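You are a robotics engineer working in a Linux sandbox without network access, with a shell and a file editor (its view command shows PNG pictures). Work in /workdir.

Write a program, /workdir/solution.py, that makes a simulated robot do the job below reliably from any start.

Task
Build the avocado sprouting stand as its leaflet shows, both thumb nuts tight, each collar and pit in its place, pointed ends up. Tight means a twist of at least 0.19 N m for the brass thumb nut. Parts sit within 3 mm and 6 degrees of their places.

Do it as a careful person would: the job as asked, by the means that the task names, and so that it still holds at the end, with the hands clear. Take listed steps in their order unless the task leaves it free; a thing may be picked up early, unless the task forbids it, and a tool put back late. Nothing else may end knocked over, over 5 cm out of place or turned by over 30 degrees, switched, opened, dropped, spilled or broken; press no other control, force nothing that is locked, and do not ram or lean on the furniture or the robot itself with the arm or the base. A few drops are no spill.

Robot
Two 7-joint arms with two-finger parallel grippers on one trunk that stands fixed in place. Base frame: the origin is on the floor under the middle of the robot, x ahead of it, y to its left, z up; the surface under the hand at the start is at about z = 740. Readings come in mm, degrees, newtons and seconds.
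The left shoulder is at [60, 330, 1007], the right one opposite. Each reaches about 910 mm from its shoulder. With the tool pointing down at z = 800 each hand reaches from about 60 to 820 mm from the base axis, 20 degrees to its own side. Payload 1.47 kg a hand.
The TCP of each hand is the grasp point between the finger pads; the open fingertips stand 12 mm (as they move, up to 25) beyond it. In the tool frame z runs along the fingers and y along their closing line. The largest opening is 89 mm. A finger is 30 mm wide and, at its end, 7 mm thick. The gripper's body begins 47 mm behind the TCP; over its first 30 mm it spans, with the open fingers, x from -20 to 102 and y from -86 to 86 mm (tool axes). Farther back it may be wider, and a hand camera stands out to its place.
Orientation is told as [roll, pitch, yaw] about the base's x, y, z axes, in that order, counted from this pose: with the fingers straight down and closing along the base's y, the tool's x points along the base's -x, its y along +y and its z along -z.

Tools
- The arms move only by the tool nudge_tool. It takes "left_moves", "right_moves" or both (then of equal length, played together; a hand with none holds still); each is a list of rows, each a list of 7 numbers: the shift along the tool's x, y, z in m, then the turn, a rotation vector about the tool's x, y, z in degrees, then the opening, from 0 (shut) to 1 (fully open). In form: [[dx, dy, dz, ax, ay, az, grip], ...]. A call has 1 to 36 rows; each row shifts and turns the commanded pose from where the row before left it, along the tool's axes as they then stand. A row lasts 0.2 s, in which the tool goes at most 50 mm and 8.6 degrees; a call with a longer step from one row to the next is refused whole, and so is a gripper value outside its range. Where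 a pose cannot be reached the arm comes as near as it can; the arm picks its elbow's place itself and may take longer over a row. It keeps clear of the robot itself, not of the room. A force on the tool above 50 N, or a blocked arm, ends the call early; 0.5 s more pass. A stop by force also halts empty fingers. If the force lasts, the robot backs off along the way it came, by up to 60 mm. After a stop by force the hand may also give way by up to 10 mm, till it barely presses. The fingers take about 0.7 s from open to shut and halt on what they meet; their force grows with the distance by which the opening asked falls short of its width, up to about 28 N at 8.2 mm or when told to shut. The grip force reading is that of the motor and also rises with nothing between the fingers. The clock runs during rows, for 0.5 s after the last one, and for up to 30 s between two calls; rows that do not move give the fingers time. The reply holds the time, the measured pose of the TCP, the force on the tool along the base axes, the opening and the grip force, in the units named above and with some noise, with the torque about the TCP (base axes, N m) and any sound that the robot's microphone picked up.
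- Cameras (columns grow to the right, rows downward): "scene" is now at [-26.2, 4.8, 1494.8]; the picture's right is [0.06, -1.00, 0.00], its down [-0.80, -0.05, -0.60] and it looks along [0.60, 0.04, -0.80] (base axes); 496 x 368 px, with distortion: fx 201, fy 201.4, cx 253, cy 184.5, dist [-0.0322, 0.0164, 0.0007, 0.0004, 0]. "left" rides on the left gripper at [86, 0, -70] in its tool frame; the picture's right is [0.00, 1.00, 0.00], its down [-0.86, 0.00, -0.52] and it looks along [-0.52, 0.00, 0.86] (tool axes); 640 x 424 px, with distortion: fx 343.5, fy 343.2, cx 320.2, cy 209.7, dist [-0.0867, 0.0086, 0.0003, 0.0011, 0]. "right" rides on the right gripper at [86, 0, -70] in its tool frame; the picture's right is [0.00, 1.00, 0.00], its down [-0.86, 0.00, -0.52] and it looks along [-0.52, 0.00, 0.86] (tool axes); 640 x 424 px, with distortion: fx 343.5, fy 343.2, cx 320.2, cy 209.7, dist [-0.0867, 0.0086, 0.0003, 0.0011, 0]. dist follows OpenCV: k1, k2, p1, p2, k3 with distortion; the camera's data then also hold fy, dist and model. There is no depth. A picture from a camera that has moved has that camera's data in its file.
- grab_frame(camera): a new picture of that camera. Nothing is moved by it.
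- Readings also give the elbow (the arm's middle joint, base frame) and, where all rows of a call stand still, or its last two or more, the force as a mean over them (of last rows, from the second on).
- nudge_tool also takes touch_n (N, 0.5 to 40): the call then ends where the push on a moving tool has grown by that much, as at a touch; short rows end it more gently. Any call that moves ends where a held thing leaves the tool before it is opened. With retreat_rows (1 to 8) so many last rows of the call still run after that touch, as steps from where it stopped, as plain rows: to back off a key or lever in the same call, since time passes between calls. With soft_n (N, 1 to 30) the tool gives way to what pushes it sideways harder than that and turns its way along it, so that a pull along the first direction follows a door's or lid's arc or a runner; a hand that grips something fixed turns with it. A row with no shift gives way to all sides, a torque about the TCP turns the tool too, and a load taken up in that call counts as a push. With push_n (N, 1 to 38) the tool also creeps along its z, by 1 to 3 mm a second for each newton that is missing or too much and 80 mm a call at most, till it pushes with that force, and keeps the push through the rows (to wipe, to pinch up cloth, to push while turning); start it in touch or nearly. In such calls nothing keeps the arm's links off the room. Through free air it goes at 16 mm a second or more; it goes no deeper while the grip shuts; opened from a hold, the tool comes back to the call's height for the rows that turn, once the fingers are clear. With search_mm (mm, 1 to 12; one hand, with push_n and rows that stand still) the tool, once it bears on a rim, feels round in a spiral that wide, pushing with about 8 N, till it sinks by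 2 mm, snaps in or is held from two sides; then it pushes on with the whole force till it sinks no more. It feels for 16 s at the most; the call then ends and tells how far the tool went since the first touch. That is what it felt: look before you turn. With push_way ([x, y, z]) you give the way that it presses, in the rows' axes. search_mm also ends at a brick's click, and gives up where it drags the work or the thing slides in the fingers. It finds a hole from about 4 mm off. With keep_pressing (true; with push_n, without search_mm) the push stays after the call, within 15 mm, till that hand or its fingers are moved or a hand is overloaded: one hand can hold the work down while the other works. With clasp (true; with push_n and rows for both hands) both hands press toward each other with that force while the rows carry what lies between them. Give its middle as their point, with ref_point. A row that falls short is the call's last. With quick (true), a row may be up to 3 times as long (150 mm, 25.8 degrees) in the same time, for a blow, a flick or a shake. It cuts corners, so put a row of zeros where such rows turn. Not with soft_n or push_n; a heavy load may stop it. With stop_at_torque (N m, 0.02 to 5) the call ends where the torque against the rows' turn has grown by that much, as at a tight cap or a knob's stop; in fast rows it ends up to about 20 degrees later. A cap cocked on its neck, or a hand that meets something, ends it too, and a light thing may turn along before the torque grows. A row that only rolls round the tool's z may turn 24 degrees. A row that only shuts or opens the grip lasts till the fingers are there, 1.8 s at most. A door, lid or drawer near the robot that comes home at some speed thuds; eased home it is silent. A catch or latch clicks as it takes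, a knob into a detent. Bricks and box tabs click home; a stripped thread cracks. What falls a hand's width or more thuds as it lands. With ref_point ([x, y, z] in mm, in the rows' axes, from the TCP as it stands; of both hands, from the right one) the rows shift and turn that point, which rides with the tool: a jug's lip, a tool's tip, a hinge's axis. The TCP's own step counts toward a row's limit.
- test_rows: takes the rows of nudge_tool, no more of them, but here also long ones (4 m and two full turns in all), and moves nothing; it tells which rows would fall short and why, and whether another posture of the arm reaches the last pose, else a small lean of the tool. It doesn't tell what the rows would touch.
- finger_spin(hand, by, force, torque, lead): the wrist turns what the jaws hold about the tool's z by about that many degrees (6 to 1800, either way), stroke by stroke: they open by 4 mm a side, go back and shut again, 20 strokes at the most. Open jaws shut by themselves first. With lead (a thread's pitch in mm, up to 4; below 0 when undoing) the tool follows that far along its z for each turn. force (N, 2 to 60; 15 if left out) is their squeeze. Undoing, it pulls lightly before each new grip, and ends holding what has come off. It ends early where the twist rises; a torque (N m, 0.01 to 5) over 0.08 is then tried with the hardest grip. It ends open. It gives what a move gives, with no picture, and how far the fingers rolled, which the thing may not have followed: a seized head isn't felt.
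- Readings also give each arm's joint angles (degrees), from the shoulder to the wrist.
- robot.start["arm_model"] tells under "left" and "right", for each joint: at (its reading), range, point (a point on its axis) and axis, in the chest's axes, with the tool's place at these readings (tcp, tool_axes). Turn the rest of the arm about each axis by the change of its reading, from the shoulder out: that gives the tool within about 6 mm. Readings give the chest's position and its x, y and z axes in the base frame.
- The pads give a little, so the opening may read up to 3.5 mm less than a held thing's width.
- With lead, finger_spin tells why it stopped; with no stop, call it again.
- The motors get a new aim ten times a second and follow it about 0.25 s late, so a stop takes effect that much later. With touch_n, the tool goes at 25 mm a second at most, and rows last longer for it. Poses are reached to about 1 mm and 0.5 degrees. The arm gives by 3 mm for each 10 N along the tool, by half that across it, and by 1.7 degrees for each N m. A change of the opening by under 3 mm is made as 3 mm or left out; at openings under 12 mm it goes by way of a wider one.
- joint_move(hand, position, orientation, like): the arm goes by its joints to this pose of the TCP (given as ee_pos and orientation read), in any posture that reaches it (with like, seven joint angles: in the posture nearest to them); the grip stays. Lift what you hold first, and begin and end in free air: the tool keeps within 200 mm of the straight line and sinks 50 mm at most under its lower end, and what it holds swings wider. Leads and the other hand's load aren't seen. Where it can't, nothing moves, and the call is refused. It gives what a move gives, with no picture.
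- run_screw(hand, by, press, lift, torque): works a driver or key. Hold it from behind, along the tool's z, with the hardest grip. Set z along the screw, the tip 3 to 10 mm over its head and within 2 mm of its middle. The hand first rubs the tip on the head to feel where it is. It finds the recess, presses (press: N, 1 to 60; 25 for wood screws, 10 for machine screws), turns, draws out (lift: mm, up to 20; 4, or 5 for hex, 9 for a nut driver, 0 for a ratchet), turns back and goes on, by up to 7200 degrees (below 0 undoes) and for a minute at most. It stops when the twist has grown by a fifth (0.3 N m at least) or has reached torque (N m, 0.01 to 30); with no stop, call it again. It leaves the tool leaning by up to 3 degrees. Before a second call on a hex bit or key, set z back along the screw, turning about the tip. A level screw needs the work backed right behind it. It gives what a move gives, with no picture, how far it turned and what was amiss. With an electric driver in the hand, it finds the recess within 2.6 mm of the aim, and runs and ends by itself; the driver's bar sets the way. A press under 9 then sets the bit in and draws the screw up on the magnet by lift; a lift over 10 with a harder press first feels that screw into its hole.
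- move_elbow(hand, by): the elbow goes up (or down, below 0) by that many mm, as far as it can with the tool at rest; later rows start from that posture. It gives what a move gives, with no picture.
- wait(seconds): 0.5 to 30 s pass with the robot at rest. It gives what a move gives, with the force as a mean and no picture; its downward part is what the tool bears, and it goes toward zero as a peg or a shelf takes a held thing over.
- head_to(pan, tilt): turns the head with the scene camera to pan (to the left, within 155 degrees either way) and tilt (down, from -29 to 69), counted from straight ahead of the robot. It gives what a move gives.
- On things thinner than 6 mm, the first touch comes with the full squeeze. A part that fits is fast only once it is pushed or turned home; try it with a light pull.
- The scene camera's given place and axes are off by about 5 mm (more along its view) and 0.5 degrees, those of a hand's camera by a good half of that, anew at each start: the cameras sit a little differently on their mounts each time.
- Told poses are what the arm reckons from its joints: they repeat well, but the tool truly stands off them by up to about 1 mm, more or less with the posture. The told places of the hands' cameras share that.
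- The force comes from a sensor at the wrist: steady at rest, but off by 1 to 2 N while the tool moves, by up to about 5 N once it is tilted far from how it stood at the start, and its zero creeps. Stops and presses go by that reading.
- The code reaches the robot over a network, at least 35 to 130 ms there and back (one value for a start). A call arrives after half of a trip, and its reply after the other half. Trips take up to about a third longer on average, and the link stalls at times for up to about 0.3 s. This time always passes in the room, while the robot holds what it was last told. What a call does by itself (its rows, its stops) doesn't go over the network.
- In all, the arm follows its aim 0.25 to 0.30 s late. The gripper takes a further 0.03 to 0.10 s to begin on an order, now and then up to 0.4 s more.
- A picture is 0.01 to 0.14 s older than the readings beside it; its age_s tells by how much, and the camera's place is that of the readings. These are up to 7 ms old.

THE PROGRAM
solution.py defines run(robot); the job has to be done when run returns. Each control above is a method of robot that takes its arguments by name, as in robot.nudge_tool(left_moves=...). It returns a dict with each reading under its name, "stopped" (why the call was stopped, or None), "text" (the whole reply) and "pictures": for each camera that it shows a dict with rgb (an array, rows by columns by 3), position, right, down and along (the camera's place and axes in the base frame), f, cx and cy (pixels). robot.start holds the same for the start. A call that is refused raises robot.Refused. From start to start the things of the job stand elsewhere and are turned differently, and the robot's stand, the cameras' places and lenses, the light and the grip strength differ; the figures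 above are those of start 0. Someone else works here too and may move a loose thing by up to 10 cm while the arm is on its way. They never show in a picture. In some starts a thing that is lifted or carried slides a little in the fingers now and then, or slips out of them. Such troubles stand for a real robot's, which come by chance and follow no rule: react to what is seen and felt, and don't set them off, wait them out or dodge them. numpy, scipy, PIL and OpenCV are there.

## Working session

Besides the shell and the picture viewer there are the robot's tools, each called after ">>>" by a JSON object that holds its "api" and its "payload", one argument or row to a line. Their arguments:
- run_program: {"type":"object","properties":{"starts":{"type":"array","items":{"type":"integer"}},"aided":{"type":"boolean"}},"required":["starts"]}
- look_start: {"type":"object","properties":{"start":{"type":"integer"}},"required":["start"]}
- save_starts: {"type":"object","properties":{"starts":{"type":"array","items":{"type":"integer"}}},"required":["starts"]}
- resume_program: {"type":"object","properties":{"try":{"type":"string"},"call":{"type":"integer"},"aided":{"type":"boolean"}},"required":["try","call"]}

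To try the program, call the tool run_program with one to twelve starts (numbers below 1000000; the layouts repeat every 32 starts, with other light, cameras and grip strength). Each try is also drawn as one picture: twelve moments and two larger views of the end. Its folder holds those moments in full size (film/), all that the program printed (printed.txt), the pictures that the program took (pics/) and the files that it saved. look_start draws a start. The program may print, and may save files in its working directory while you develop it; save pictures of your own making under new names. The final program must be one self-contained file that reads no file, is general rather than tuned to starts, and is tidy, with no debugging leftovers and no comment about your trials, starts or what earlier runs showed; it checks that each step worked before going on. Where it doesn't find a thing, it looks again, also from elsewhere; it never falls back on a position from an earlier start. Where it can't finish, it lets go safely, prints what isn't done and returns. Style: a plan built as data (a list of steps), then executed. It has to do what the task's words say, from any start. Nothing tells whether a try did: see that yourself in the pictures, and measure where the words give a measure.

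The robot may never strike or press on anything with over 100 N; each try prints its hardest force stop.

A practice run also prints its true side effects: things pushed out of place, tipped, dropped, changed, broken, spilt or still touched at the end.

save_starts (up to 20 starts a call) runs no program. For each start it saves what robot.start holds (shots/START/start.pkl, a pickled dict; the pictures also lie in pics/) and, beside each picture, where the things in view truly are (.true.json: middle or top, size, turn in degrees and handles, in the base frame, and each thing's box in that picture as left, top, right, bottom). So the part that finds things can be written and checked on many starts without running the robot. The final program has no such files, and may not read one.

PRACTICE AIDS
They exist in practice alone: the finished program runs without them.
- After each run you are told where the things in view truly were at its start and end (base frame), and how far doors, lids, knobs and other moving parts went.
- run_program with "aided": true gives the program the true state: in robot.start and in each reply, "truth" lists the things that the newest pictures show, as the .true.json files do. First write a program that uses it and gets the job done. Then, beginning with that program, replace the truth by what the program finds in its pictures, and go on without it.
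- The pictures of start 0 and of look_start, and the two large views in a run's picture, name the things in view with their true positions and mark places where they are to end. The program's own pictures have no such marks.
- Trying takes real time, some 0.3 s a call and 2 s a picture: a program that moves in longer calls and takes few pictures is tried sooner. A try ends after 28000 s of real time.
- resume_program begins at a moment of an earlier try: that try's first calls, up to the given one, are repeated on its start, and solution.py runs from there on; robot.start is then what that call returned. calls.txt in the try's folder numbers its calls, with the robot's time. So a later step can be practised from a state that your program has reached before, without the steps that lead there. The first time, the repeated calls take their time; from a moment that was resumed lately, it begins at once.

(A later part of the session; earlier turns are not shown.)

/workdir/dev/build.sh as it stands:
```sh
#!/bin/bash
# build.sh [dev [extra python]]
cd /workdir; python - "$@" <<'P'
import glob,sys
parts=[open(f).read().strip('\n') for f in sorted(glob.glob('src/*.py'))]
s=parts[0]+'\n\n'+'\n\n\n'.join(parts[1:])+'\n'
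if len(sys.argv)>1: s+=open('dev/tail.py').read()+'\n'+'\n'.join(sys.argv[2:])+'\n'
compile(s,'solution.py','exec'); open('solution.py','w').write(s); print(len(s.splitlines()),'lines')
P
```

```bash
cd /workdir; sed -n 130,225p src/80_building.py; sed -n 262,350p src/80_building.py; cat src/90_plan.py
```

```text
            tip = picture.on_level(pixels[end - 8, middle], pose[2, 3] if height is None else height)
            top = moved(pose, (0, 0, (pad - pose[:3, 3]) @ pose[:3, 2]))
            hand.hold = inverse(picture.tool) @ frame(tip, swing(pose[:3, 2], top - tip) @ pose[:3, :3])

    # ---- setting down

    def hover(self, hand, pose, aside=0.0):
        """Carry the held part over a pose, or so far in front of that, and see how it is held by now. Gives the picture."""
        rise = max(self.planner.rise(hand.part, pose), 20) + aside / 5
        self.go(hand, shifted(pose @ inverse(hand.hold), (-aside, 0, rise)))
        picture = hand.picture()
        if hand.part.kind is not STAKE:
            self.watch_hold(hand, picture)
        return picture

    def lower(self, hand, seat, depth, push, slack=2.5):
        """Lower the held part to its seat and peck about on each rim that it meets. Gives whether it got there."""
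        aim, height, misses, pivot = seat, depth, [], None
        for _ in range(16):
            tool = aim @ inverse(hand.hold)
            above = shifted(tool, (height + 4) * UP)
            corner = shifted(hand.aim, (above[2, 3] - hand.aim[2, 3]) * UP) if misses else shifted(above, (hand.aim[2, 3] - above[2, 3]) * UP)
            self.check_grip(hand, hand.play(hand.line(hand.aim, corner, 20.0) + hand.line(corner, above, 20.0)))
            self.check_grip(hand, hand.move(shifted(tool, -6 * UP), 2.0, touch_n=push))
            part = hand.pose @ hand.hold
            before, height = height, part[2, 3] - seat[2, 3]
            if height < slack:
                return True
            if height < before - 12 and hand.part.kind in (VASE, STAKE):
                misses, pivot = [], moved(part, (0, 0, depth - height - RAIL_THICKNESS / 2))
                if hand.part.kind is VASE:
                    pivot[:2] = (pivot[:2] + seat[:2, 3]) / 2
            if hand.part.kind is STAKE and -2.5 < part[2, 3] - TABLE - RAIL_TOP < 12:
                self.sight_tip(hand, hand.picture(), TABLE + RAIL_TOP)
                part, height = hand.pose @ hand.hold, depth
            misses.append(part[:2, 3] - seat[:2, 3])
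            aim = shifted(seat, (*next_peck(misses), 0))
            if pivot is not None:
                aim[:3, :3] = swing(seat[:3, 2], pivot - aim[:3, 3] - height * UP) @ seat[:3, :3]
        return False

    def poise(self, hand, seat):
        """Bring the held pit just over its seat, so exactly that it will not roll as it drops in. Gives whether it got there."""
        tool = shifted(seat, PIT_DROP * UP) @ inverse(hand.hold)
        hand.move(shifted(tool, (hand.aim[2, 3] - tool[2, 3]) * UP))
        free = hand.force[2]
        touched = hand.move(shifted(tool, 5 * UP), 4.0, touch_n=4)
        self.check_grip(hand, touched)
        for attempt in range(0 if touched else 12):
            self.check_grip(hand, hand.play([shifted(tool, 5 * UP), shifted(tool, 2 * UP), tool]))
            miss = gap(hand.pose @ hand.hold @ frame((0, 0, PIT_BELLY)), seat)
            if miss < 0.22 + 0.035 * attempt or hand.force[2] > free + 5:
                return miss < 1.5
        return False

    def let_go(self, hand, opening, way):
        part, hand.part = hand.part, None
        part.pose = hand.pose @ hand.hold
        hand.set_opening(opening)
        hand.way_out = way
        self.withdraw(hand)

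    def withdraw(self, hand):
        if hand.way_out is not None:
            hand.move(hand.within_reach(shifted(hand.aim, 55 * hand.way_out), 3), 20.0)
            hand.way_out = None

    def set_down(self, hand, pose, stance):
        """Put the held part on the table, or back where it came from."""
        part = hand.part
        self.hover(hand, pose)
        depth = self.planner.rise(part, pose) + TURNING_ROOM
        self.lower(hand, shifted(pose, -TURNING_ROOM * UP), depth, 3, slack=TURNING_ROOM + 8)
        self.let_go(hand, stance.opening, stance.way)
        part.pose = frame((*part.pose[:2, 3], pose[2, 3]), pose[:3, :3])
        part.doubtful = max(tilt(pose), tilt(hand.origin[0])) > 2 or not part.kind.stands

    def tighten(self, hand):
        """Run the held nut down its stud till the twist rises, and let go of it."""
        wrist, nut, tight = hand.joints[6], hand.part, False
        nut.pose, hand.part, hand.way_out, hand.asked = hand.pose @ hand.hold, None, UP, 50
        for force, torque in NUT_SPINS:
            stopped = self.link.call("finger_spin", hand=hand.name, by=1800, force=force, torque=torque, lead=1.0)["stopped"]
            if stopped and "slip" not in stopped:
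                tight = "torque asked for" in stopped
                break
        hand.aim = hand.pose
        hand.set_opening(50)
        self.withdraw(hand)
        back = (hand.joints[6] - wrist) * hand.side
        hand.play([hand.aim @ flat(0, 0, 0, back * share) for share in (0.25, 0.5, 0.75, 1)])
        if not tight:
            nut.doubtful = self.scene.base.doubtful = True
            raise Trouble("the nut does not get tight")

    def bring_in(self, move, place):
    def slide(self, move):
        """Grip a board and slide it over the table. What lay against it may roll."""
        hand, board = move.hand, move.part
        step, lying = (move.goal - board.pose)[:3, 3], self.scene.neighbours([board.pose @ frame((x, 0, 0)) for x in (-90, 0, 90)], board)
        self.grasp(move)
        start = hand.pose
        hand.move(shifted(hand.aim, step), 4.0, touch_n=15)
        step = (hand.pose - start)[:3, 3] * (1, 1, 0)
        self.scene.carry(board, shifted(board.pose, step))
        self.scene.slid[board.kind] += step
        for part in lying:
            part.doubtful |= tilt(part.pose) > 45
        hand.set_opening(move.place.opening)
        hand.way_out = move.place.way
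        self.withdraw(hand)
        if self.look_at(hand, board) is None:
            raise self.lose(board, "the board is not where it was slid to")

    def rake(self, move):
        """Lay the shut fingers lightly on a part and draw it over the table."""
        hand, part, stance = move.hand, move.part, move.pick
        middle, step = moved(part.pose, (0, 0, part.kind.middle)), (move.goal - part.pose)[:3, 3]
        self.approach(move)
        tool = shifted(stance.tool, (moved(part.pose, (0, 0, part.kind.middle)) - middle) * (1, 1, 0))
        hand.way_out, part.doubtful = stance.way, True
        if hand.move(hand.within_reach(shifted(tool, RAKE_ROOM * UP), 3), touch_n=6):
            raise Trouble("the hand met something on the way down")
        hand.move(hand.within_reach(shifted(tool, -3 * UP), 3), 1.5, touch_n=4)
        hand.move(shifted(hand.aim, -2.5 * UP))
        hand.move(shifted(hand.aim, step), 4.0, touch_n=14)
        part.pose, hand.way_out = move.goal, UP
        self.withdraw(hand)

    def put_aside(self, move):
        """Carry out a move that does not end in a place of the stand."""
        if move.grip in RAKES:
            return self.rake(move)
        if not move.part.movable:
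            return self.slide(move)
        self.take(move)
        self.pull_out(move.hand)
        self.set_down(move.hand, move.goal @ flat(0, 0, 0, move.place.turn), move.place)

    def pull_out(self, hand):
        """Lift the held part till it is free; a tall one that leans in a hole comes out along its axis."""
        pose = hand.pose @ hand.hold
        way = pose[:3, 2] if tilt(pose) < 30 and hand.part.kind.height > 60 else UP
        self.check_grip(hand, hand.move(shifted(hand.aim, self.planner.rise(hand.part, pose) * way), 12.0))

    def recover(self):
        """Get the hands free; a part that one of them still holds goes back to where it came from."""
        for hand in self.hands:
            for by_way_of_parking in (False, True):
                with contextlib.suppress(Trouble):
                    if hand.part:
                        self.pull_out(hand)
                        if by_way_of_parking:
                            self.park(hand)
                        self.set_down(hand, *hand.origin)
            if hand.part:
                hand.move(shifted(hand.aim, (TABLE - moved(hand.pose @ hand.hold, hand.part.kind.cloud)[:, 2].min() - 5) * UP), touch_n=3)
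                hand.part.doubtful = True
                self.let_go(hand, hand.origin[1].opening, hand.origin[1].way)
            self.withdraw(hand)

    # ---- whole steps

    def persist(self, attempt):
        """Repeat an attempt till it tells that the step is done; after each trouble the hands are freed first."""
        troubles = []
        for _ in range(30):
            try:
                if self.scene.base.doubtful:
                    self.find_stand()
                if attempt():
                    return
            except MISHAPS as trouble:
                print(f"Trouble with {self.step}: {trouble}.")
                troubles.append(str(trouble))
                self.recover()
                if troubles.count(troubles[-1]) > 7:
                    break
        raise Trouble(troubles[-1] if troubles else "the part is never free to be put in")

    def make_room(self):
        """Put aside the parts that the growing stand would hem in."""

        def attempt():
            self.look_for(self.scene.places[0].kind)
# ---------------------------------------------------------------- the plan


class Place:
    """Where a part belongs, in the base's frame.

    depth: how far it goes down from where it can first meet a rim. push: the force that ends its way down.
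    slack: how near to its seat it has to get. thread: how much further it is screwed. lean: how aslant it may look there.
    """

    def __init__(self, kind, spot, depth=0.0, push=0.0, slack=2.5, thread=0.0, lean=5.5):
        self.kind, self.goal, self.depth, self.push = kind, frame(spot), depth, push
        self.slack, self.thread, self.lean = slack, thread, lean


ENDS = {"NEW": -POST_X, "IN LEAF": POST_X}
LABELS = {"NEW": -VASE_X, "SPROUTED": 0.0, "IN LEAF": VASE_X}
PIT_PLACES = {f"the {name} pit": Place(kind, (x, 0, PIT_Z), lean=4.3) for (name, kind), x in zip(PITS.items(), LABELS.values())}
PARTS = {
    **{f"the post at the {end} end": Place(POST, (x, 0, BASE_HEIGHT - TENON), TENON, 10) for end, x in ENDS.items()},
    "the rail": Place(RAIL, (0, 0, RAIL_Z), POST_HEIGHT - POST_SHOULDER, 3),
    **{f"the thumb nut at the {end} end": Place(NUT, (x, 0, RAIL_TOP), 5, 4, thread=THREAD, lean=12) for end, x in ENDS.items()},
    **{f"the vase at {label}": Place(VASE, (x, 0, VASE_Z), RAIL_TOP - VASE_Z, 5) for label, x in LABELS.items()},
    **{f"the {name} collar": Place(kind, (x, 0, COLLAR_Z), SPIGOT + 2, 5) for (name, kind), x in zip(COLLARS.items(), LABELS.values())},
    **PIT_PLACES,
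    "the stake": Place(STAKE, (*STAKE_SPOT, STAKE_Z), RAIL_TOP - STAKE_Z, 3, slack=4),
}

PLAN = [
    ("finding the base and the parts", Builder.survey, ()),
    ("making room around the base", Builder.make_room, ()),
    *[(name, Builder.build_in, (place,)) for name, place in PARTS.items()],
    ("putting back what was slid aside", Builder.put_back, ()),
    *[(f"pressing on {name}", Builder.press_home, (place,)) for name, place in PARTS.items() if place.kind is NUT],
    ("the last check", Builder.check_all, (list(PIT_PLACES.values()),)),
]


def run(robot):
    builder = Builder(robot, list(PARTS.values()))
    pending = list(PLAN)
    try:
        while pending:
            builder.step, action, arguments = pending[0]
            action(builder, *arguments)
            pending.pop(0)
        print("The stand is built.")
    except MISHAPS as trouble:
        print(f"Stopped because {trouble}. Not done: {', '.join(name for name, _, _ in pending)}.")
    finally:
        with contextlib.suppress(*MISHAPS):
            builder.clear_off()
```

```bash
cd /workdir; grep -n "screens\|glimpsed\|def hides\|def blocks\|CAMERA_SEAT" -r src; sed -n 1,200p src/30_models.py
```

```text
src/40_finding.py:22:    def __init__(self, pictures, xs=(250, 1010), ys=(-600, 660), screens=()):
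src/40_finding.py:23:        self.pictures, self.screens = pictures, screens
src/40_finding.py:105:        for thing in self.screens:
src/60_scene.py:157:        screens = [thing for thing in self.things if thing is not subject and gap(thing.pose, subject.pose) < 400
src/60_scene.py:159:        return Views(pictures, *[(middle - reach, middle + reach) for middle in subject.pose[:2, 3]], screens)
src/75_looking.py:96:        return [self.look_from(hand, frame((x + shift[0], (y + shift[1]) * hand.side, 1150) - turn @ CAMERA_SEAT, turn))
src/75_looking.py:166:        if merit < kind.glimpsed:
src/05_sizes.py:40:CAMERA_SEAT = np.array([86.0, 0.0, -70.0])
src/30_models.py:89:    seen: the least merit of a fit that shows it; glimpsed: the same where it is expected.
src/30_models.py:93:                 layer=None, foliage=(), seen=0.9, glimpsed=0.9):
src/30_models.py:97:        self.seen, self.glimpsed = seen, glimpsed
src/30_models.py:204:             width=6, low=176, spacing=2.5, seen=1.15, glimpsed=0.7)
# ---------------------------------------------------------------- shapes


def finger_reach(opening):
    """How far the fingertips stand beyond the TCP; they swing forward on their links as they close."""
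    return math.sqrt(55.0 ** 2 - (opening / 2 - 8.9) ** 2) - 30.0


def finger_pieces(opening, spacing=1e9):
    """The fingers as convex pieces in the tool's frame."""
    tip, inner = finger_reach(opening) - 1.5, opening / 2
    pieces = [lattice((-15, 15), (inner, inner + 7), (tip - 38, tip), spacing),
              lattice((-12, 12), (inner + 7, inner + 13), (tip - 40, tip - 10), spacing),
              lattice((-15, 15), (inner + 3, inner + 20), (tip - 54, tip - 35), spacing),
              lattice((-10, 10), (inner + 16, inner + 34), (tip - 66, tip - 44), 2 * spacing),
              lattice((-9, 9), (inner + 30, inner + 46), (tip - 84, tip - 56), 2 * spacing)]
    return pieces + [p * (1, -1, 1) for p in pieces]


def drum(radius, low, high, centre=(0.0, 0.0)):
    return np.vstack([ring(radius, low, centre), ring(radius, high, centre)])


def block(half_x, half_y, low, high, centre=(0.0, 0.0)):
    return np.vstack([rectangle(half_x, half_y, low, centre), rectangle(half_x, half_y, high, centre)])


class Solid:
    """An upright cylinder (one half size) or box (two) that the grippers keep clear of."""

    def __init__(self, halves, low, high, seat=np.eye(4)):
        self.halves = np.atleast_1d(np.array(halves, float))
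        self.half_height = (high - low) / 2
        self.seat = seat @ frame((0, 0, (low + high) / 2))
        self.corners = moved(self.seat, block(self.halves[0], self.halves[-1], -self.half_height, self.half_height))

    def distance(self, points, pose):
        return float(self.distances(points, pose).min())

    def distances(self, points, pose):
        """How far each point is from this solid; below zero if inside."""
        q = np.abs(moved(inverse(pose @ self.seat), points))
        sides = np.linalg.norm(q[:, :2], axis=1, keepdims=True) if len(self.halves) == 1 else q[:, :2]
        beyond = np.c_[sides - self.halves, q[:, 2] - self.half_height]
        return np.linalg.norm(np.maximum(beyond, 0), axis=1) + np.minimum(beyond.max(1), 0)

    def cloud(self, spacing=14):
        h = self.half_height
        if len(self.halves) == 2:
            return moved(self.seat, lattice(*[(-half, half) for half in self.halves], (-h, h), spacing))
        rings = [ring(self.halves[0], z, count=4 + int(self.halves[0] / 2)) for z in np.linspace(-h, h, 2 + int(h / 8))]
        return moved(self.seat, np.vstack(rings))


FOREARM = Solid((150, 78), -48, 48, frame((100, 0, 0)))
GRIPPER_SOLIDS = {Solid((24.5, 52), -80, -47, frame((3.5, 0, 0))): 14, Solid((38, 52), -160, -80): 25,
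                  Solid((12.5, 20), -120, -82, frame((-45.5, 0, 0))): 14, Solid((18, 16), -100, -62, frame((92, 0, 0))): 14,
                  Solid((18, 6), -122, -92, frame((56, 0, 0))): 16}
GRIPPER_BODY = np.vstack([solid.cloud(spacing) for solid, spacing in GRIPPER_SOLIDS.items()]
                         + [ring(46, z, count=12) for z in (-180, -210, -240, -270)])


@functools.lru_cache(maxsize=None)
def gripper_cloud(opening):
    return np.vstack(finger_pieces(opening, 8) + [GRIPPER_BODY])


def creases(half_x, half_y, low, high):
    """The twelve edges of a box."""
    foot, top = rectangle(half_x, half_y, low), rectangle(half_x, half_y, high)
    return [loop_edges(foot, "any", 3.0), loop_edges(top, "any", 3.0)] + [
        loop_edges(np.array(ends), "any", 6.0) for ends in zip(foot, top)]


def circle(radius, z, centre=(0.0, 0.0)):
    return loop_edges(ring(radius, z, centre, 72 if radius > 8 else 24), "any", 5.0)


class Kind:
    """What a sort of thing looks like and how it is held.

    pieces: its convex pieces, each with the colour layer that shows it (or None).
    solids: the room that it takes up. foliage: the room that its leaves may take up.
    slices: (height, half sizes) of level cuts through it, to find it by.
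    lines: its creases and rims.
    rims: outlines of dark holes in its upper face. bores: (radius, from, to, centre) of holes to see through.
    width: its width between the pads. low: the height on it that the fingers reach down to.
    sides: in how many turns about its axis it is the same (0 if round).
    seen: the least merit of a fit that shows it; glimpsed: the same where it is expected.
    """

    def __init__(self, pieces, solids, slices=(), lines=(), rims=(), bores=(), width=0.0, low=0.0, sides=0, spacing=1.5,
                 layer=None, foliage=(), seen=0.9, glimpsed=0.9):
        self.pieces, self.slices, self.lines, self.rims, self.bores = pieces, slices, lines, rims, bores
        self.solids = [*solids, *foliage]
        self.width, self.low, self.sides, self.spacing = width, low, sides, spacing
        self.seen, self.glimpsed = seen, glimpsed
        self.layer = layer or pieces[0][1]
        self.height = max(points[:, 2].max() for points, _ in pieces)
        self.core, self.cloud = (np.vstack([solid.cloud() for solid in group]) for group in (solids, self.solids))
        self.middle = PIT_BELLY if self.layer == "pit" else (pieces[0][0][:, 2].min() + pieces[0][0][:, 2].max()) / 2

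    @property
    def stands(self):
        """Whether it stands safely on the bare table."""
        return self.layer != "pit" and self.height < 3 * self.width

    def rest(self, posture):
        """Its pose on a level, with its middle over the origin: upright, on its side and pointing along x, or upside down."""
        return frame(((0, 0, 0), (-self.middle, 0, self.width / 2), (0, 0, self.height))[posture], rotation((0, 90 * posture, 0)))

    def settled(self, pose):
        """The pose in which it rests on the table if it nearly does so at this one; else this pose."""
        posture, middle = posture_of(pose), moved(pose, (0, 0, self.middle))
        rest = flat(*middle[:2], TABLE, heading(pose[:, 2 * (posture == 1)])) @ self.rest(posture)
        near = angle_between(pose[:3, 2], rest[:3, 2]) < 8 and -8 < middle[2] - moved(rest, (0, 0, self.middle))[2] < 3
        return rest if near and self.layer != "pit" and posture else pose

    def reversed(self, pose):
        """The pose with the thing turned end for end in the same room."""
        return pose @ frame((0, 0, 2 * self.middle), rotation((0, 180, 0)))

    def shape(self, pose):
        return [moved(pose, points) for points, _ in self.pieces]

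    def outline(self, picture, pose):
        edges = outline_edges(picture, pose, self.pieces, self.spacing)
        eye = moved(inverse(pose), picture.eye)
        for corners in self.rims:
            if eye[2] > corners[0, 2] + 15:
                edges.append(loop_edges(corners, "dark", 1.0, 1.5 if len(corners) == 4 else 0.0))
        for radius, low, high, centre in self.bores:
            bore = loop_edges(ring(radius, high, centre, 48), self.layer, 4.0, inward=False)
            wall_in_view = np.sum((bore.points[:, :2] - centre) * (eye - bore.points)[:, :2], 1) < 0
            bore.points[wall_in_view, 2] = low
            through = bore.points + (eye - bore.points) * ((low + high - 2 * bore.points[:, 2:]) / (eye[2] - bore.points[:, 2:]))
            edges.append(bore.where(np.linalg.norm(through[:, :2] - centre, axis=1) < radius))
        return edges

    def all_edges(self, picture, pose):
        """Its outline, with the creases and rims that it does not hide itself."""
        edges, eye = self.outline(picture, pose), moved(inverse(pose), picture.eye)
        for line in self.lines:
            sight = line.points + np.geomspace(2, 120, 16)[:, None, None] * unit(eye - line.points)
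            depths = np.min([solid.distances(sight.reshape(-1, 3), np.eye(4)) for solid in self.solids], 0)
            edges.append(line.where((depths.reshape(sight.shape[:2]) > -0.5).all(0) | (self.layer == "glass")))
        return edges


def collar_kind(colour):
    return Kind([(drum(28, SPIGOT, COLLAR_HEIGHT), colour), (drum(19.5, 0, SPIGOT), None)],
                [Solid(28, SPIGOT, COLLAR_HEIGHT), Solid(19.5, 0, SPIGOT)], [(15, 27)],
                [circle(28, COLLAR_HEIGHT), circle(28, SPIGOT), circle(22, COLLAR_HEIGHT), circle(19.5, 0), circle(11, 0)],
                width=56, low=3.5)


def pit_kind(root, stem, leaves):
    """Root and shoot grow crooked, so only their nearer halves count as its outline."""
    pieces = [(np.vstack([ring(radius, z, count=24) for z, radius in PIT_PROFILE]), "pit")]
    solids = [Solid(12, 0, 6), Solid(17.5, 6, 27), Solid(12, 27, 43)]
    if stem:
        pieces += [(drum(2, -root / 2, 0), "root"), (drum(1.8, 43, 43 + stem / 2), "stem"),
                   (drum(2, -root, -root / 2), None), (drum(1.8, 43 + stem / 2, 43 + stem), None)]
        solids += [Solid(4, -root, 0), Solid(4, 43, 43 + stem)]
    if leaves:
        pieces.append((drum(leaves / 2, 43 + stem, 58 + stem), None))
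    return Kind(pieces, solids, [(PIT_BELLY, 16)], width=35, foliage=[Solid(leaves, 43 + stem, 63 + stem)] if leaves else [])


def board_kind(half_x, half_y, height, layer="pine", circles=(), **more):
    return Kind([(block(half_x, half_y, 0, height), layer)], [Solid((half_x, half_y), 0, height)], [(height, (half_x, half_y))],
                creases(half_x, half_y, 0, height) + [circle(radius, height, centre) for radius, centre in circles],
                **{"sides": 2, "spacing": 3.0, **more})


VASE_HOLES = [(BORE, (x, 0)) for x in (-VASE_X, 0, VASE_X)]
LEAFLET_FACE = frame((0, -10, 0), rotation((-28, 0, 0)))
LEAFLET = Kind([(moved(LEAFLET_FACE, block(210, 0.5, 0, 297)), "paper")],
               [Solid((210, 4), 0, 297, LEAFLET_FACE), Solid((140, 70), 0, 100, frame((0, 115, 0)))],
               [(0, (210, 10))], sides=1, spacing=6.0)
REST = board_kind(141, 39, 6)
REST.solids += [Solid((5, 39), 6, 17.5, frame((x, 0, 0))) for x in (-110, 110)]
HOLDER = board_kind(48, 20, 20, width=40, low=8)
RACK = board_kind(100, 25.5, 52, width=51, low=40)
BASE = board_kind(147, 42, BASE_HEIGHT, "walnut", VASE_HOLES, width=84, low=3, sides=1,
                  rims=[rectangle(7.25, 7.25, BASE_HEIGHT, (x, 0)) for x in (-POST_X, POST_X)]
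                  + [ring(3.5, BASE_HEIGHT, STAKE_SPOT, 16)])
RAIL = board_kind(145, 30, RAIL_THICKNESS, "walnut", VASE_HOLES + [(3.5, at) for at in (STAKE_SPOT, (-POST_X, 0), (POST_X, 0))],
                  width=60, low=1.5, sides=1, bores=[(radius, 0, RAIL_THICKNESS, centre) for radius, centre in VASE_HOLES])
STAND = Kind([*BASE.pieces, (block(145, 30, RAIL_Z, RAIL_TOP), "walnut")], [*BASE.solids, Solid((145, 30), RAIL_Z, RAIL_TOP)],
             BASE.slices, BASE.lines + [Edges(line.points + RAIL_Z * UP, line.tangents, "any") for line in RAIL.lines[:-2]],
             bores=[(radius, RAIL_Z, RAIL_TOP, centre) for radius, centre in VASE_HOLES],
             width=62, low=RAIL_Z - 3, sides=1, spacing=3.0)
STAND_ROOM = Solid((147, 36), 0, RAIL_TOP)
POST = Kind([(block(9.8, 9.8, TENON, POST_SHOULDER), "dark"), (block(6.8, 6.8, 1, TENON), "any"),
             (drum(3, POST_SHOULDER, POST_HEIGHT), "any")],
            [Solid((7, 7), 0, TENON), Solid((10, 10), TENON, POST_SHOULDER), Solid(3, POST_SHOULDER, POST_HEIGHT)],
            [(30, 10), (50, 10), (68, 10)], creases(9.8, 9.8, TENON, POST_SHOULDER), width=20, low=48, sides=4, layer="walnut")
NUT = Kind([(np.vstack([drum(12, 3.8, 14.6), ring(11, 16)]), "brass"), (drum(7.3, 0, 4), None)], [Solid(12, 3.8, 16), Solid(7.3, 0, 4)],
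           [(12, 12)], [circle(11, 16), circle(3.5, 0)], width=24, low=3.5)
```

```bash
cd /workdir; cat dev/t_fuzz.py; cat dev/mk_scenes.py; cat dev/t_plan.py; ls scenes | head -50 | tr '\n' ' '; cat dev/resume.py
```

```text
# t_fuzz.py KINDS first count [-v]: random falls, planned offline. Failures are drawn to pics/m.png
import sys; sys.argv,B=sys.argv[:1],sys.argv[1:]
exec(open('/workdir/dev/t_now.py').read())
STEPS=dict(POST=(0,1),NUT=(3,4),VASE=(5,6,7),COLLAR=(8,9,10),PIT=(11,12),LEAFY=(13,),STAKE=(14,))
def saved(f):
    d=pickle.load(open(f,'rb')); S=Scene(list(PARTS.values())); S.table=d['table']; S.clutter=d['clutter']
    for n,v in d['things']:
        t=S.add(KIND[n],v['pose']); t.home=v.get('home',t.pose)
        if v['goal'] is not None: t.goal=[p.goal for p in PARTS.values() if p.kind is t.kind and np.allclose(p.goal,v['goal'])][0]
        if n=='BASE': S.base=t
    return S
RUNS=[r for r in sorted(glob.glob('/workdir/runs/01[89]*')+glob.glob('/workdir/runs/02[01]*')) if os.path.exists(r+'/s05.pkl')]
def case(name,seed):
    g=np.random.default_rng([seed,len(name)])
    while True:
        step=int(g.choice(STEPS[name])); f=f'{g.choice(RUNS)}/s{step:02d}.pkl'
        if not os.path.exists(f): continue
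        S=saved(f); place=S.places[step]; k=place.kind
        if S.occupant(place) or len(S.loose(k))!=sum(p.kind is k for p in S.places[step:]): continue
        part=S.loose(k)[g.integers(len(S.loose(k)))]
        a,b=part.pose[:3,3],(S.base.pose@place.goal)[:3,3]; at=a+(b-a)*(g.random() if g.random()<.35 else 0)
        u=g.random(); post='up' if k.height<30 and u<.3 else 'down' if k.height<30 and u<.9 else 'side'
        T={'up':np.eye(4),'down':frame((0,0,k.height),rotation((180,0,0))),'side':k.rest(1)}[post]
        for _ in range(60):
            P=flat(*(at[:2]+g.normal(0,35,2)),TABLE,g.uniform(0,360))
            if min(S.distances(moved(P@T,k.core)+2.5*UP,part).values(),default=9)>1: break
        else: continue
        way=compass(g.uniform(0,360)) if post!='side' or k.layer=='pit' else P[:3,1]*g.choice([-1,1])
        for d in range(int(g.exponential(70 if k is not POST else 20))):
            Q=shifted(P,way)
            if min(S.distances(moved(Q@T,k.core)+2.5*UP,part).values(),default=9)<0.3 or S.inland(Q[None,:3,3])<30: break
            P=Q
        part.pose=P@T
        return S,part,step,post
def solve(S,part,step):
    PL=Planner(S,[Hand(L0,'left',1),Hand(L0,'right',-1)]); out=[]; t0=time.time()
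    for pl in S.places[step:]:
        if pl.kind is not part.kind: break
        for _ in range(7):
            m=PL.next_move(S.loose(pl.kind),S.base.pose@pl.goal,pl.kind is NUT)
            if not m: return False,' '.join(out)+' [%.0fs]'%(time.time()-t0)
            r=do(PL,m); out.append(desc(m)+r)
            if m.final: m.part.goal=pl.goal; break
            if m.part.kind.height<30 and m.goal[2,3]>745 and m.part.movable: m.part.pose=shifted(m.goal,(TABLE-moved(m.goal,m.part.kind.core)[:,2].min())*UP)
        else: return False,'LOOP '+' '.join(out)
    return 'NOROUTE' not in ' '.join(out),' '.join(out)+' [%.0fs]'%(time.time()-t0)
def mapped(S,part,label,half=200,px=380):
    im=np.full((px,px,3),255,np.uint8); c=moved(part.pose,(0,0,part.kind.middle))
    f=lambda P:np.c_[px/2-(P[:,1]-c[1])*px/2/half,px/2-(P[:,0]-c[0])*px/2/half].astype(np.int32)
    cv2.polylines(im,[f(S.table)],True,(150,150,150))
    for t in sorted(S.things,key=lambda t:t.pose[2,3]):
        for s in t.kind.solids: cv2.polylines(im,[cv2.convexHull(f(moved(t.pose,s.cloud(6))))],True,(0,0,255) if t is part else (0,0,0) if not t.movable else (200,100,0))
    cv2.putText(im,f'{label} {c[0]:.0f},{c[1]:.0f}',(4,14),0,.45,(0,0,255)); cv2.rectangle(im,(0,0),(px-1,px-1),(0,200,0)); return im
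def one(a):
    name,seed=a; S,part,step,post=case(name,seed); im=mapped(S,part,f'{name}{seed} {post}'); c=moved(part.pose,(0,0,part.kind.middle))
    ok,txt=solve(S,part,step); return name,seed,ok,f'{name}{seed} {post} {c[:2].round()} {txt}',im
__name__='__main__'; one.__module__='__main__'
if B:
    import multiprocessing as mp
    todo=[(n,s) for n in B[0].split(',') for s in ([int(x) for x in B[1].split(',') if x] if ',' in B[1] else range(int(B[1]),int(B[1])+int(B[2])))]
    with mp.Pool(os.cpu_count()) as P: R=P.map(one,todo,1)
    for r in R:
        if not r[2] or '-v' in B: print('ok  ' if r[2] else 'FAIL',r[3])
    for n in B[0].split(','): print(n,sum(r[2] for r in R if r[0]==n),'of',sum(r[0]==n for r in R))
    bad=[r[4] for r in R if not r[2]][:16]
    if bad: tile(bad,4)
exec(open('/workdir/dev/env.py').read())
NAME={id(v):k for k,v in KIND.items()}
for s in SURV:
    P=survey(s,True,('near','far','midfar','midnear','spin0','spin1','spin2','spin3')); S=Scene(); b=S.chart(P).find_base()[0]; S.base=S.add(BASE,flat(*b[:2,3],TABLE,heading(b[:,0]))); S.take_stock(P)
    os.makedirs(f'/workdir/runs/019x_start{s}',exist_ok=True)
    pickle.dump(dict(table=S.table,things=[(NAME[id(t.kind)],dict(pose=t.pose)) for t in S.things]),open(f'/workdir/runs/019x_start{s}/s00.pkl','wb'))
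    l=S.loose(PITS['leafy']); print(s,s%32,[NAME[id(k)] for k in STOCK if S.missing(k)],[(moved(t.pose,(0,0,17)).round(),round(heading(t.pose[:3,2]))) for t in l])
# t_plan.py layouts.. : plan whole job on truth scenes (both leafy directions)
exec(open('/workdir/dev/env.py').read())
NAME={id(v):k for k,v in KIND.items()}
class L0:
    reply={f'{h}_{k}':v for h,sg in(('left',1),('right',-1)) for k,v in (('ee_pos',[412,330*sg,1046]),('orientation',[0,31,180]),('gripper_width',88.8))}
def truth_scene(s,sign=0):
    L=layout(s); S=Scene(); S.table=np.array([[235,-590],[1000,-590],[1000,650],[235,650]],np.float32)
    for t in L:
        n=t['name']; x,y,z=t['centre']; F=flat(x,y,TABLE,t['yaw'])
        if n=='sprouting stand base': S.base=S.add(BASE,F)
        elif n=='stand post': S.add(POST,shifted(F,5*UP))
        elif n=='vase rail': S.add(RAIL,shifted(F,(z-744.5+1)*UP))
        elif n=='glass vase': S.add(VASE,F)
        elif 'collar' in n: S.add(COLLARS[n.split()[0]],F)
        elif 'nut' in n: S.add(NUT,F)
        elif n=='rail rest': S.add(REST,F)
        elif n.startswith('bare'):
            R=S.add(RACK,F@frame((10,0,0))).pose
            for k,nm in((PITS['bare'],'bare'),(PITS['sprouted'],'sprouted'),(STAKE,'stake')): S.add(k,R@frame(RACK_SEATS[nm]))
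        elif n.startswith('leafy'):
            d=compass(t['yaw']-90+180*sign); S.add(PITS['leafy'],frame(np.array([x,y,max(z,757.5)])-41*d,swing(UP,d)))
    P=[p.pose for p in S.loose(POST)]
    if len(P)==2: S.add(HOLDER,flat(*(P[0]+P[1])[:2,3]/2,TABLE,heading(P[1][:3,3]-P[0][:3,3])))
    for y in (0,60,120,180,-60,-120):
        T=flat(798,S.base.pose[1,3]+y,TABLE,-90)
        if S.clearance(moved(T,LEAFLET.cloud)+[0,0,10])>2: S.add(LEAFLET,T); break
    return S
def desc(m): return f"RAKE{(m.goal-m.pick.tool)[:2,3].round()}{tool_angles(m.pick.tool[:3,:3]).round()}az{heading(m.pick.tool[:3,2]):.0f}c{m.cost:.0f}" if m.grip in RAKES else f"{NAME[id(m.part.kind)][:4]}{'' if m.final else '>T'}:{m.hand.name[0]}{tool_angles(m.pick.tool[:3,:3])[1]:.0f}/{tool_angles(m.place.tool[:3,:3])[1]:.0f}c{m.cost:.0f}"
def do(PL,m):
    if m.part.kind in (RACK,BASE,HOLDER):
        d=(m.goal-m.part.pose)[:2,3].round(); PL.scene.slid[m.part.kind][:2]+=d; PL.scene.carry(m.part,m.goal); return str(d)
    h=m.hand; h.aim=shifted(m.pick.tool,PL.rise(m.part,m.part.pose)*UP); h.part=m.part; h.hold=inverse(m.grip.tool); h.asked=m.part.kind.width; L0.reply[h.name+'_gripper_width']=h.asked
    try: PL.route(h,shifted(m.place.tool,PL.rise(m.part,m.goal)*UP)); r=''
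    except Trouble: r='NOROUTE'
    h.part=None; m.part.pose=m.goal; return r
def plan(S,first=0,last=99,room=True,verbose=False):
    PL=Planner(S,[Hand(L0,'left',1),Hand(L0,'right',-1)]); out=[]; places=list(PARTS.values()); t0=time.time(); slow=0
    for _ in range(4*room):
        m=PL.room_making(places)
        if not m: break
        out.append('ROOM '+desc(m)+do(PL,m))
    for pl in places[first:last]:
        if not S.loose(pl.kind): out.append('no'+NAME[id(pl.kind)]); S.add(pl.kind,S.base.pose@pl.goal).goal=pl.goal; continue
        for _ in range(5):
            t1=time.time(); m=PL.next_move(S.loose(pl.kind),S.base.pose@pl.goal,pl.kind is NUT); slow=max(slow,time.time()-t1)
            if not m: out.append('FAIL '+NAME[id(pl.kind)]); p=S.loose(pl.kind)[0]; p.pose=S.base.pose@pl.goal; p.goal=pl.goal; break
            r=do(PL,m)
            if verbose or r or m.cost>45 or not m.final and m.part.kind is not NUT: out.append(desc(m)+r)
            if m.final: m.part.goal=pl.goal; break
            if tilt(m.goal)>45 and m.part.kind.height<30 or m.goal[2,3]>745 and m.part.kind.stands: m.part.pose=shifted(m.goal,-TURNING_ROOM*UP)
        else: out.append('LOOP')
    return ' '.join(out)+' [%.0fs max %.0f]'%(time.time()-t0,slow)
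def real_scene(s):
    for f in sorted(glob.glob('/workdir/runs/01[4-9]*/s00.pkl')+glob.glob('/workdir/runs/0[2-9]*/[rs]00.pkl')+glob.glob('/workdir/scenes/*/s00.pkl')):
        if int(f.split('start')[-1].split('/')[0])%32==s:
            d=pickle.load(open(f,'rb')); S=Scene(); S.table=d['table']
            for n,v in d['things']:
                t=S.add(KIND[n],v['pose'])
                if n=='BASE': S.base=t
            return S
if __name__=='__main__':
  for s in map(int,sys.argv[1:]):
        S=real_scene(s); print(s,'R' if S else 'T',plan(S or truth_scene(s,0)),flush=True)
019x_start33 019x_start34 019x_start35 019x_start39 019x_start41 019x_start42 019x_start48 019x_start50 019x_start55 # resume.py RUN step|r|pN [laststep] [extra py|@file] -> builds solution.py, prints try/call   (pN: things as of picture N)
import sys,glob,pickle,base64,subprocess,os
run=glob.glob(f'/workdir/runs/{sys.argv[1]}*')[0]; a=sys.argv[2]; j=int(sys.argv[3]) if len(sys.argv)>3 else 99
rows=[l.split() for l in open(run+'/calls.txt') if l[0].isdigit()]
if a[0]=='p':
    p=pickle.load(open(f'{run}/p{int(a[1:]):03d}.pkl','rb')); off=len(rows)-p.get('total',len(rows))
    grabs=[k for k,r in enumerate(rows) if r[3]=='grab_frame']; npics=len(glob.glob(run+'/p[0-9]*.pkl')); k=grabs[len(grabs)-1-npics+int(a[1:])-1]
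    while rows[k][3] in('grab_frame','test_rows'): k-=1
    n=[int(rows[k][0])]; t=float(rows[k][1])
    S=[(pickle.load(open(f,'rb')),f) for f in glob.glob(run+'/[sr][0-9]*.pkl')]; d,f=max((x for x in S if x[0]['t']<=t+.1),key=lambda x:x[0]['t']); i=int(f[-6:-4]) if f[-7]=='s' else -1
    homes={}
    d['things']=[(nm,dict(pose=T,goal=g,doubtful=bool(g is None and abs(T[2,2])<.9 and nm!='leafy'),**({'home':homes[nm]} if homes.get(nm) is not None else {}))) for nm,T,g in p['things']]
    for h in d['hands']: h.pop('aim'); h.pop('asked')
    raw=pickle.dumps(d)
else:
    i=-1 if a=='r' else int(a)
    f=f'{run}/s{i:02d}.pkl' if i>=0 else [x for x in (f'{run}/r00.pkl',f'{run}/s00.pkl') if os.path.exists(x)][0]
    raw=open(f,'rb').read(); t=pickle.loads(raw)['t']
    n=[int(r[0]) for r in rows if abs(float(r[1])-t)<0.051 and r[3] not in('grab_frame','test_rows')]
x=f"Builder.survey=lambda b:_load(b,{base64.b64encode(raw)!r})\nPLAN[1:]=PLAN[{i+2}:{j+3}]\n"+"\n".join(open(a[1:]).read() if a[0]=='@' else a for a in sys.argv[4:])
subprocess.run(['/workdir/dev/build.sh','dev',x]); print('try',os.path.basename(run),'call',n,'step',i)
```

```bash
cd /workdir; sed -n 95,185p src/40_finding.py; sed -n 200,215p src/30_models.py; cat dev/t_now.py; sed -n 1,80p src/50_hand.py; ls -d runs/*/s00.pkl | wc -l;  ls -d runs/*/p001.pkl | cut -d/ -f2 | cut -d_ -f1 | uniq -c
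```

```text
        seen = np.array([p.sample(mask, at) for p, mask, at in zip(self.pictures, self.masks, pixels)])
        values = np.array([p.sample(p.layer(layer), at) for p, at in zip(self.pictures, pixels)])
        return (seen * values).sum(0) / (seen.sum(0) + 0.2)

    def unscreened(self, edge_sets, picture, pose):
        """A thing's edges, but for those that other things screen from the camera."""
        points = moved(pose, np.vstack([edges.points for edges in edge_sets]))
        sight = (points + np.arange(8, 260, 5.0)[:, None, None] * unit(picture.eye - points)).reshape(-1, 3)
        x, y, z = np.ascontiguousarray(sight.T)
        free = np.ones(len(sight), bool)
        for thing in self.screens:
            for solid, (low, high) in zip(thing.kind.solids, thing.bounds()):
                near = (x > low[0] - 2) & (x < high[0] + 2) & (y > low[1] - 2) & (y < high[1] + 2) & (z < high[2] + 2)
                if near.any():
                    free[near] &= solid.distances(sight[near], thing.pose) > 2
        free = free.reshape(-1, max(len(points), 1)).all(0)[:len(points)]
        ends = np.cumsum([len(edges.points) for edges in edge_sets])
        return [edges.where(keep) for edges, keep in zip(edge_sets, np.split(free, ends))]

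    def fitting(self, kind, edges_of, pose, spread):
        """A fit of a thing near a pose, in the nearest pictures that show it; spread is in the robot's axes."""
        middle = moved(pose, (0, 0, kind.middle))

        def place(x):
            trial = frame(middle) @ offset(x) @ frame(-middle) @ pose
            return trial if kind.sides else frame(trial[:3, 3], swing(pose[:3, 2], trial[:3, 2]) @ pose[:3, :3])

        showing = [i for i, p in enumerate(self.pictures) if p.sample(p.clear, p.pixels(moved(pose, kind.cloud))).mean() > 0.1]
        showing = sorted(showing or [0], key=lambda i: np.linalg.norm(self.pictures[i].eye - middle))[:5]
        return Fit([self.pictures[i] for i in showing], lambda picture, at: self.unscreened(edges_of(picture, at), picture, at),
                   place, spread, [self.masks[i] for i in showing])

    def fit(self, kind, pose, spread=(10, 10, 0.3, 0.01, 0.01, 10), reaches=(8, 4, 2)):
        """Fit a thing's outline near a pose. Gives the pose and the share of edges that agree."""
        fit = self.fitting(kind, kind.outline, pose, spread).follow(reaches)
        return fit.pose, fit.agreement

    def measure(self, kind, pose, spread):
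        """Like fit, but finely, by all of the thing's edges."""
        fit = self.fitting(kind, kind.all_edges, pose, spread).pin_down()
        return fit.pose, fit.agreement

    def study(self, kind, pose, spread):
        """First fit, then measure. Gives the pose and its merit, which is high if the thing is there."""
        rough, by_colour = self.fit(kind, pose, spread, (12, 6, 3, 2))
        pose, by_edges = self.measure(kind, rough if by_colour > 0.3 else pose, np.minimum(spread, 1.5))
        return pose, by_edges + (by_colour if by_colour > 0.12 else 0.0)

    def as_supposed(self, kind, pose):
        """Study a thing with its height and lean as supposed, unless it clearly looks otherwise."""
        tight, free = (self.study(kind, kind.settled(pose), spread) for spread in ((3, 3, 0.02, 0.02, 0.02, 4), (5, 5, 6, 8, 8, 8)))
        return free if free[1] > tight[1] + 0.1 and np.vstack(kind.shape(free[0]))[:, 2].min() > TABLE - 3 else tight

    def find(self, kind, foot=TABLE, count=1, yaws=(0,), least=0.24, **fitting):
        """The poses of up to so many upright things of a kind, as far as their outlines bear them out."""
        fits = []
        for score, guess in self.guesses(kind.layer, kind.slices, foot, count + 3, yaws):
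            turns = (0, 30, 60) if kind.sides == 4 else (0,)
            pose, agreement = max((self.fit(kind, guess @ flat(0, 0, 0, yaw), **fitting) for yaw in turns), key=second)
            fits.append((pose, score * math.sqrt(agreement)))
        found = []
        for pose, merit in sorted(fits, key=second, reverse=True):
            if merit > least and all(gap(pose, other) > kind.width - 4 for other in found):
                found.append(pose)
        return found[:count]

    def stake_hole(self, kind, pose, quarters=QUARTERS):
        """The quarter of a board in which its stake hole shows, as the signs of x and y."""

        def contrast(signs):
            spot = np.multiply(signs, STAKE_SPOT)
            hole, around = (self.mean("dark", moved(pose, ring(radius, kind.height, spot, 12))) for radius in (2, 6.5))
            return np.abs(hole - np.median(around)).mean()

        return max(quarters, key=contrast)

    def facing(self, kind, pose, quarters=QUARTERS[:2]):
        """A board's pose, turned end for end if its stake hole lies toward the other end."""
        return pose if self.stake_hole(kind, pose, quarters)[0] > 0 else pose @ flat(0, 0, 0, 180)

    def find_leaflet(self):
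        return self.find(LEAFLET, yaws=np.arange(-110, -69, 2), spread=(30, 30, 0.3, 0.01, 0.01, 10), reaches=(24, 12, 6, 3), least=0.1)

    def leaflets_beside(self, pose):
        """The leaflets of other kits that stand in a row with this one, as far as their near edges show."""
        found, along = [], np.arange(260.0, 800.0, 5)
        for side in (-1, 1):
            points = np.stack(np.meshgrid(side * along, [0.0], np.arange(20.0, 100.0, 10), indexing="ij"), -1)[:, 0]
            paper = ndimage.minimum_filter1d(self.mean("paper", moved(pose @ LEAFLET_FACE, points)).mean(1), 9)
            if paper.max() > 0.4:
                found.append(pose @ frame((side * (along[np.argmax(paper > 0.4)] - 30 + 210), 0, 0)))
           [(12, 12)], [circle(11, 16), circle(3.5, 0)], width=24, low=3.5)
VASE = Kind([(drum(23, 0, VASE_HEIGHT), "glass")], [Solid(23, 0, VASE_HEIGHT)], [(5, 22), (50, 22), (97, 22)],
            [circle(23, VASE_HEIGHT)], width=46, low=78, spacing=2.5)
STAKE = Kind([(drum(3, 0, STAKE_LENGTH), "bamboo")], [Solid(3, 0, STAKE_LENGTH)], [], [circle(3, 0), circle(3, STAKE_LENGTH)],
             width=6, low=176, spacing=2.5, seen=1.15, glimpsed=0.7)
COLLARS = {colour: collar_kind(colour) for colour in ("white", "teal", "yellow")}
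PITS = {"bare": pit_kind(0, 0, 0), "sprouted": pit_kind(26, 24, 0), "leafy": pit_kind(39, 58, 23)}
STOCK = {POST: 2, RAIL: 1, NUT: 2, VASE: 3, STAKE: 1, **dict.fromkeys([*COLLARS.values(), *PITS.values()], 1)}
# t_now.py RUN pic step [n]: plan from the things noted with a picture
import sys; sys.argv,A=sys.argv[:1],sys.argv[1:]
__name__='x'; exec(open('/workdir/dev/t_plan.py').read())
def state(run,n):
    d=pickle.load(open(sorted(glob.glob(f'/workdir/runs/{run}*/s[0-9]*.pkl'))[-1],'rb')); S=Scene(list(PARTS.values())); S.table=d['table']; S.clutter=d['clutter']
    for name,T,g in lp(run,n if n>0 else pics(run)[n]).things:
        t=S.add(KIND[name],T)
        if g is not None: t.goal=[p.goal for p in PARTS.values() if p.kind is t.kind and np.allclose(p.goal,g)][0]
        if name=='BASE': S.base=t
    return S
if len(A)>2:
    S=state(A[0],int(A[1])); print(plan(S,int(A[2]),int(A[2])+(int(A[3]) if len(A)>3 else 1),room=False,verbose=True))
# ---------------------------------------------------------------- one arm


class Hand:
    """An arm with its gripper and camera."""

    def __init__(self, link, name, side):
        self.link, self.name, self.side = link, name, side
        self.shoulder = np.array([60.0, 330.0 * side, 1007.0])
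        self.mount = np.zeros(9)
        self.rest = frame((412, 330 * side, 1046), tool_turn(180, 31))
        self.parking = frame((340, 470 * side, 1070), tool_turn(180 + 20 * side, 15))
        self.meeting = frame((470, 0, 1060), tool_turn(90 * side, 90))
        self.seats = []
        self.aim = self.pose
        self.asked = FULL_OPENING
        self.part = None
        self.hold = None
        self.first_sight = None
        self.origin = None
        self.strained = False
        self.way_out = None

    def reading(self, name):
        return self.link.reply[f"{self.name}_{name}"]

    @property
    def told(self):
        turn = Rotation.from_euler("xyz", self.reading("orientation"), degrees=True).as_matrix()
        return frame(self.reading("ee_pos"), turn @ TOOL_DOWN)

    @property
    def pose(self):
        return shifted(self.told, self.mount[6:])

    @property
    def opening(self):
        return float(self.reading("gripper_width"))

    @property
    def force(self):
        return np.array(self.reading("ft_force"), float)

    @property
    def joints(self):
        return np.array(self.reading("joint angles"), float)

    def pad(self):
        """The middle between the pads in the tool's frame, with y across them and z as far down as may be."""
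        down = unit(-self.pose[2, :3] * (1, 0, 1))
        return frame((0, 0, finger_reach(self.opening) - 10), np.array([np.cross((0, 1, 0), down), (0, 1, 0), down]).T)

    def cramped(self):
        """Whether the elbow has wandered so far that a joint may run out of travel."""
        sideways = abs(np.prod(np.sin(np.radians(self.joints[1:3]))))
        return self.strained or sideways > 0.45 or bool((np.abs(self.joints[[0, 2, 4]]) > (100, 100, 60)).any())

    def wrist(self, tool):
        flange = tool[:3, 3] - WRIST_BACK * tool[:3, 2]
        inward = unit((self.shoulder - flange) * (1, 1, 0))
        lean = tool[:3, 2] - UP
        return flange + WRIST_ASIDE * (inward - lean * (inward @ tool[:3, 2]) / max(1 - tool[2, 2], 0.1))

    def forearm(self, tool):
        """The wrist's pose, with x along the forearm as flat as that may lie."""
        wrist = self.wrist(tool)
        way = self.shoulder + 130 * UP - wrist
        return flat(*wrist, heading(way)) @ frame(turn=swing((1, 0, 0), (np.linalg.norm(way[:2]), 0, way[2])))

    def spare_reach(self, tool):
        return ARM_SPAN - float(np.linalg.norm(self.wrist(tool) - self.shoulder))

    def bearing(self, tool):
        return heading(tool[:3, 3] - WRIST_BACK * tool[:3, 2] - self.shoulder)

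    def twist(self, tool):
        """About where the last joint stands at this pose; it ends near 175 degrees either way."""
        return wrap(tool_angles(tool[:3, :3])[0] - self.bearing(tool) - 180)

    def within_reach(self, tool, spare=8.0):
120
      1 011
      3 012
      4 014
      9 015
      2 017
     12 018
      6 019
      8 020
      8 021
      1 022
      1 023
      8 024
      8 025
      8 026
      8 027
      8 030
      1 031
      8 032
      1 033
      1 034
      1 037
      1 038
      8 039
      2 042
      1 043
      1 044
      8 045
      8 053
```

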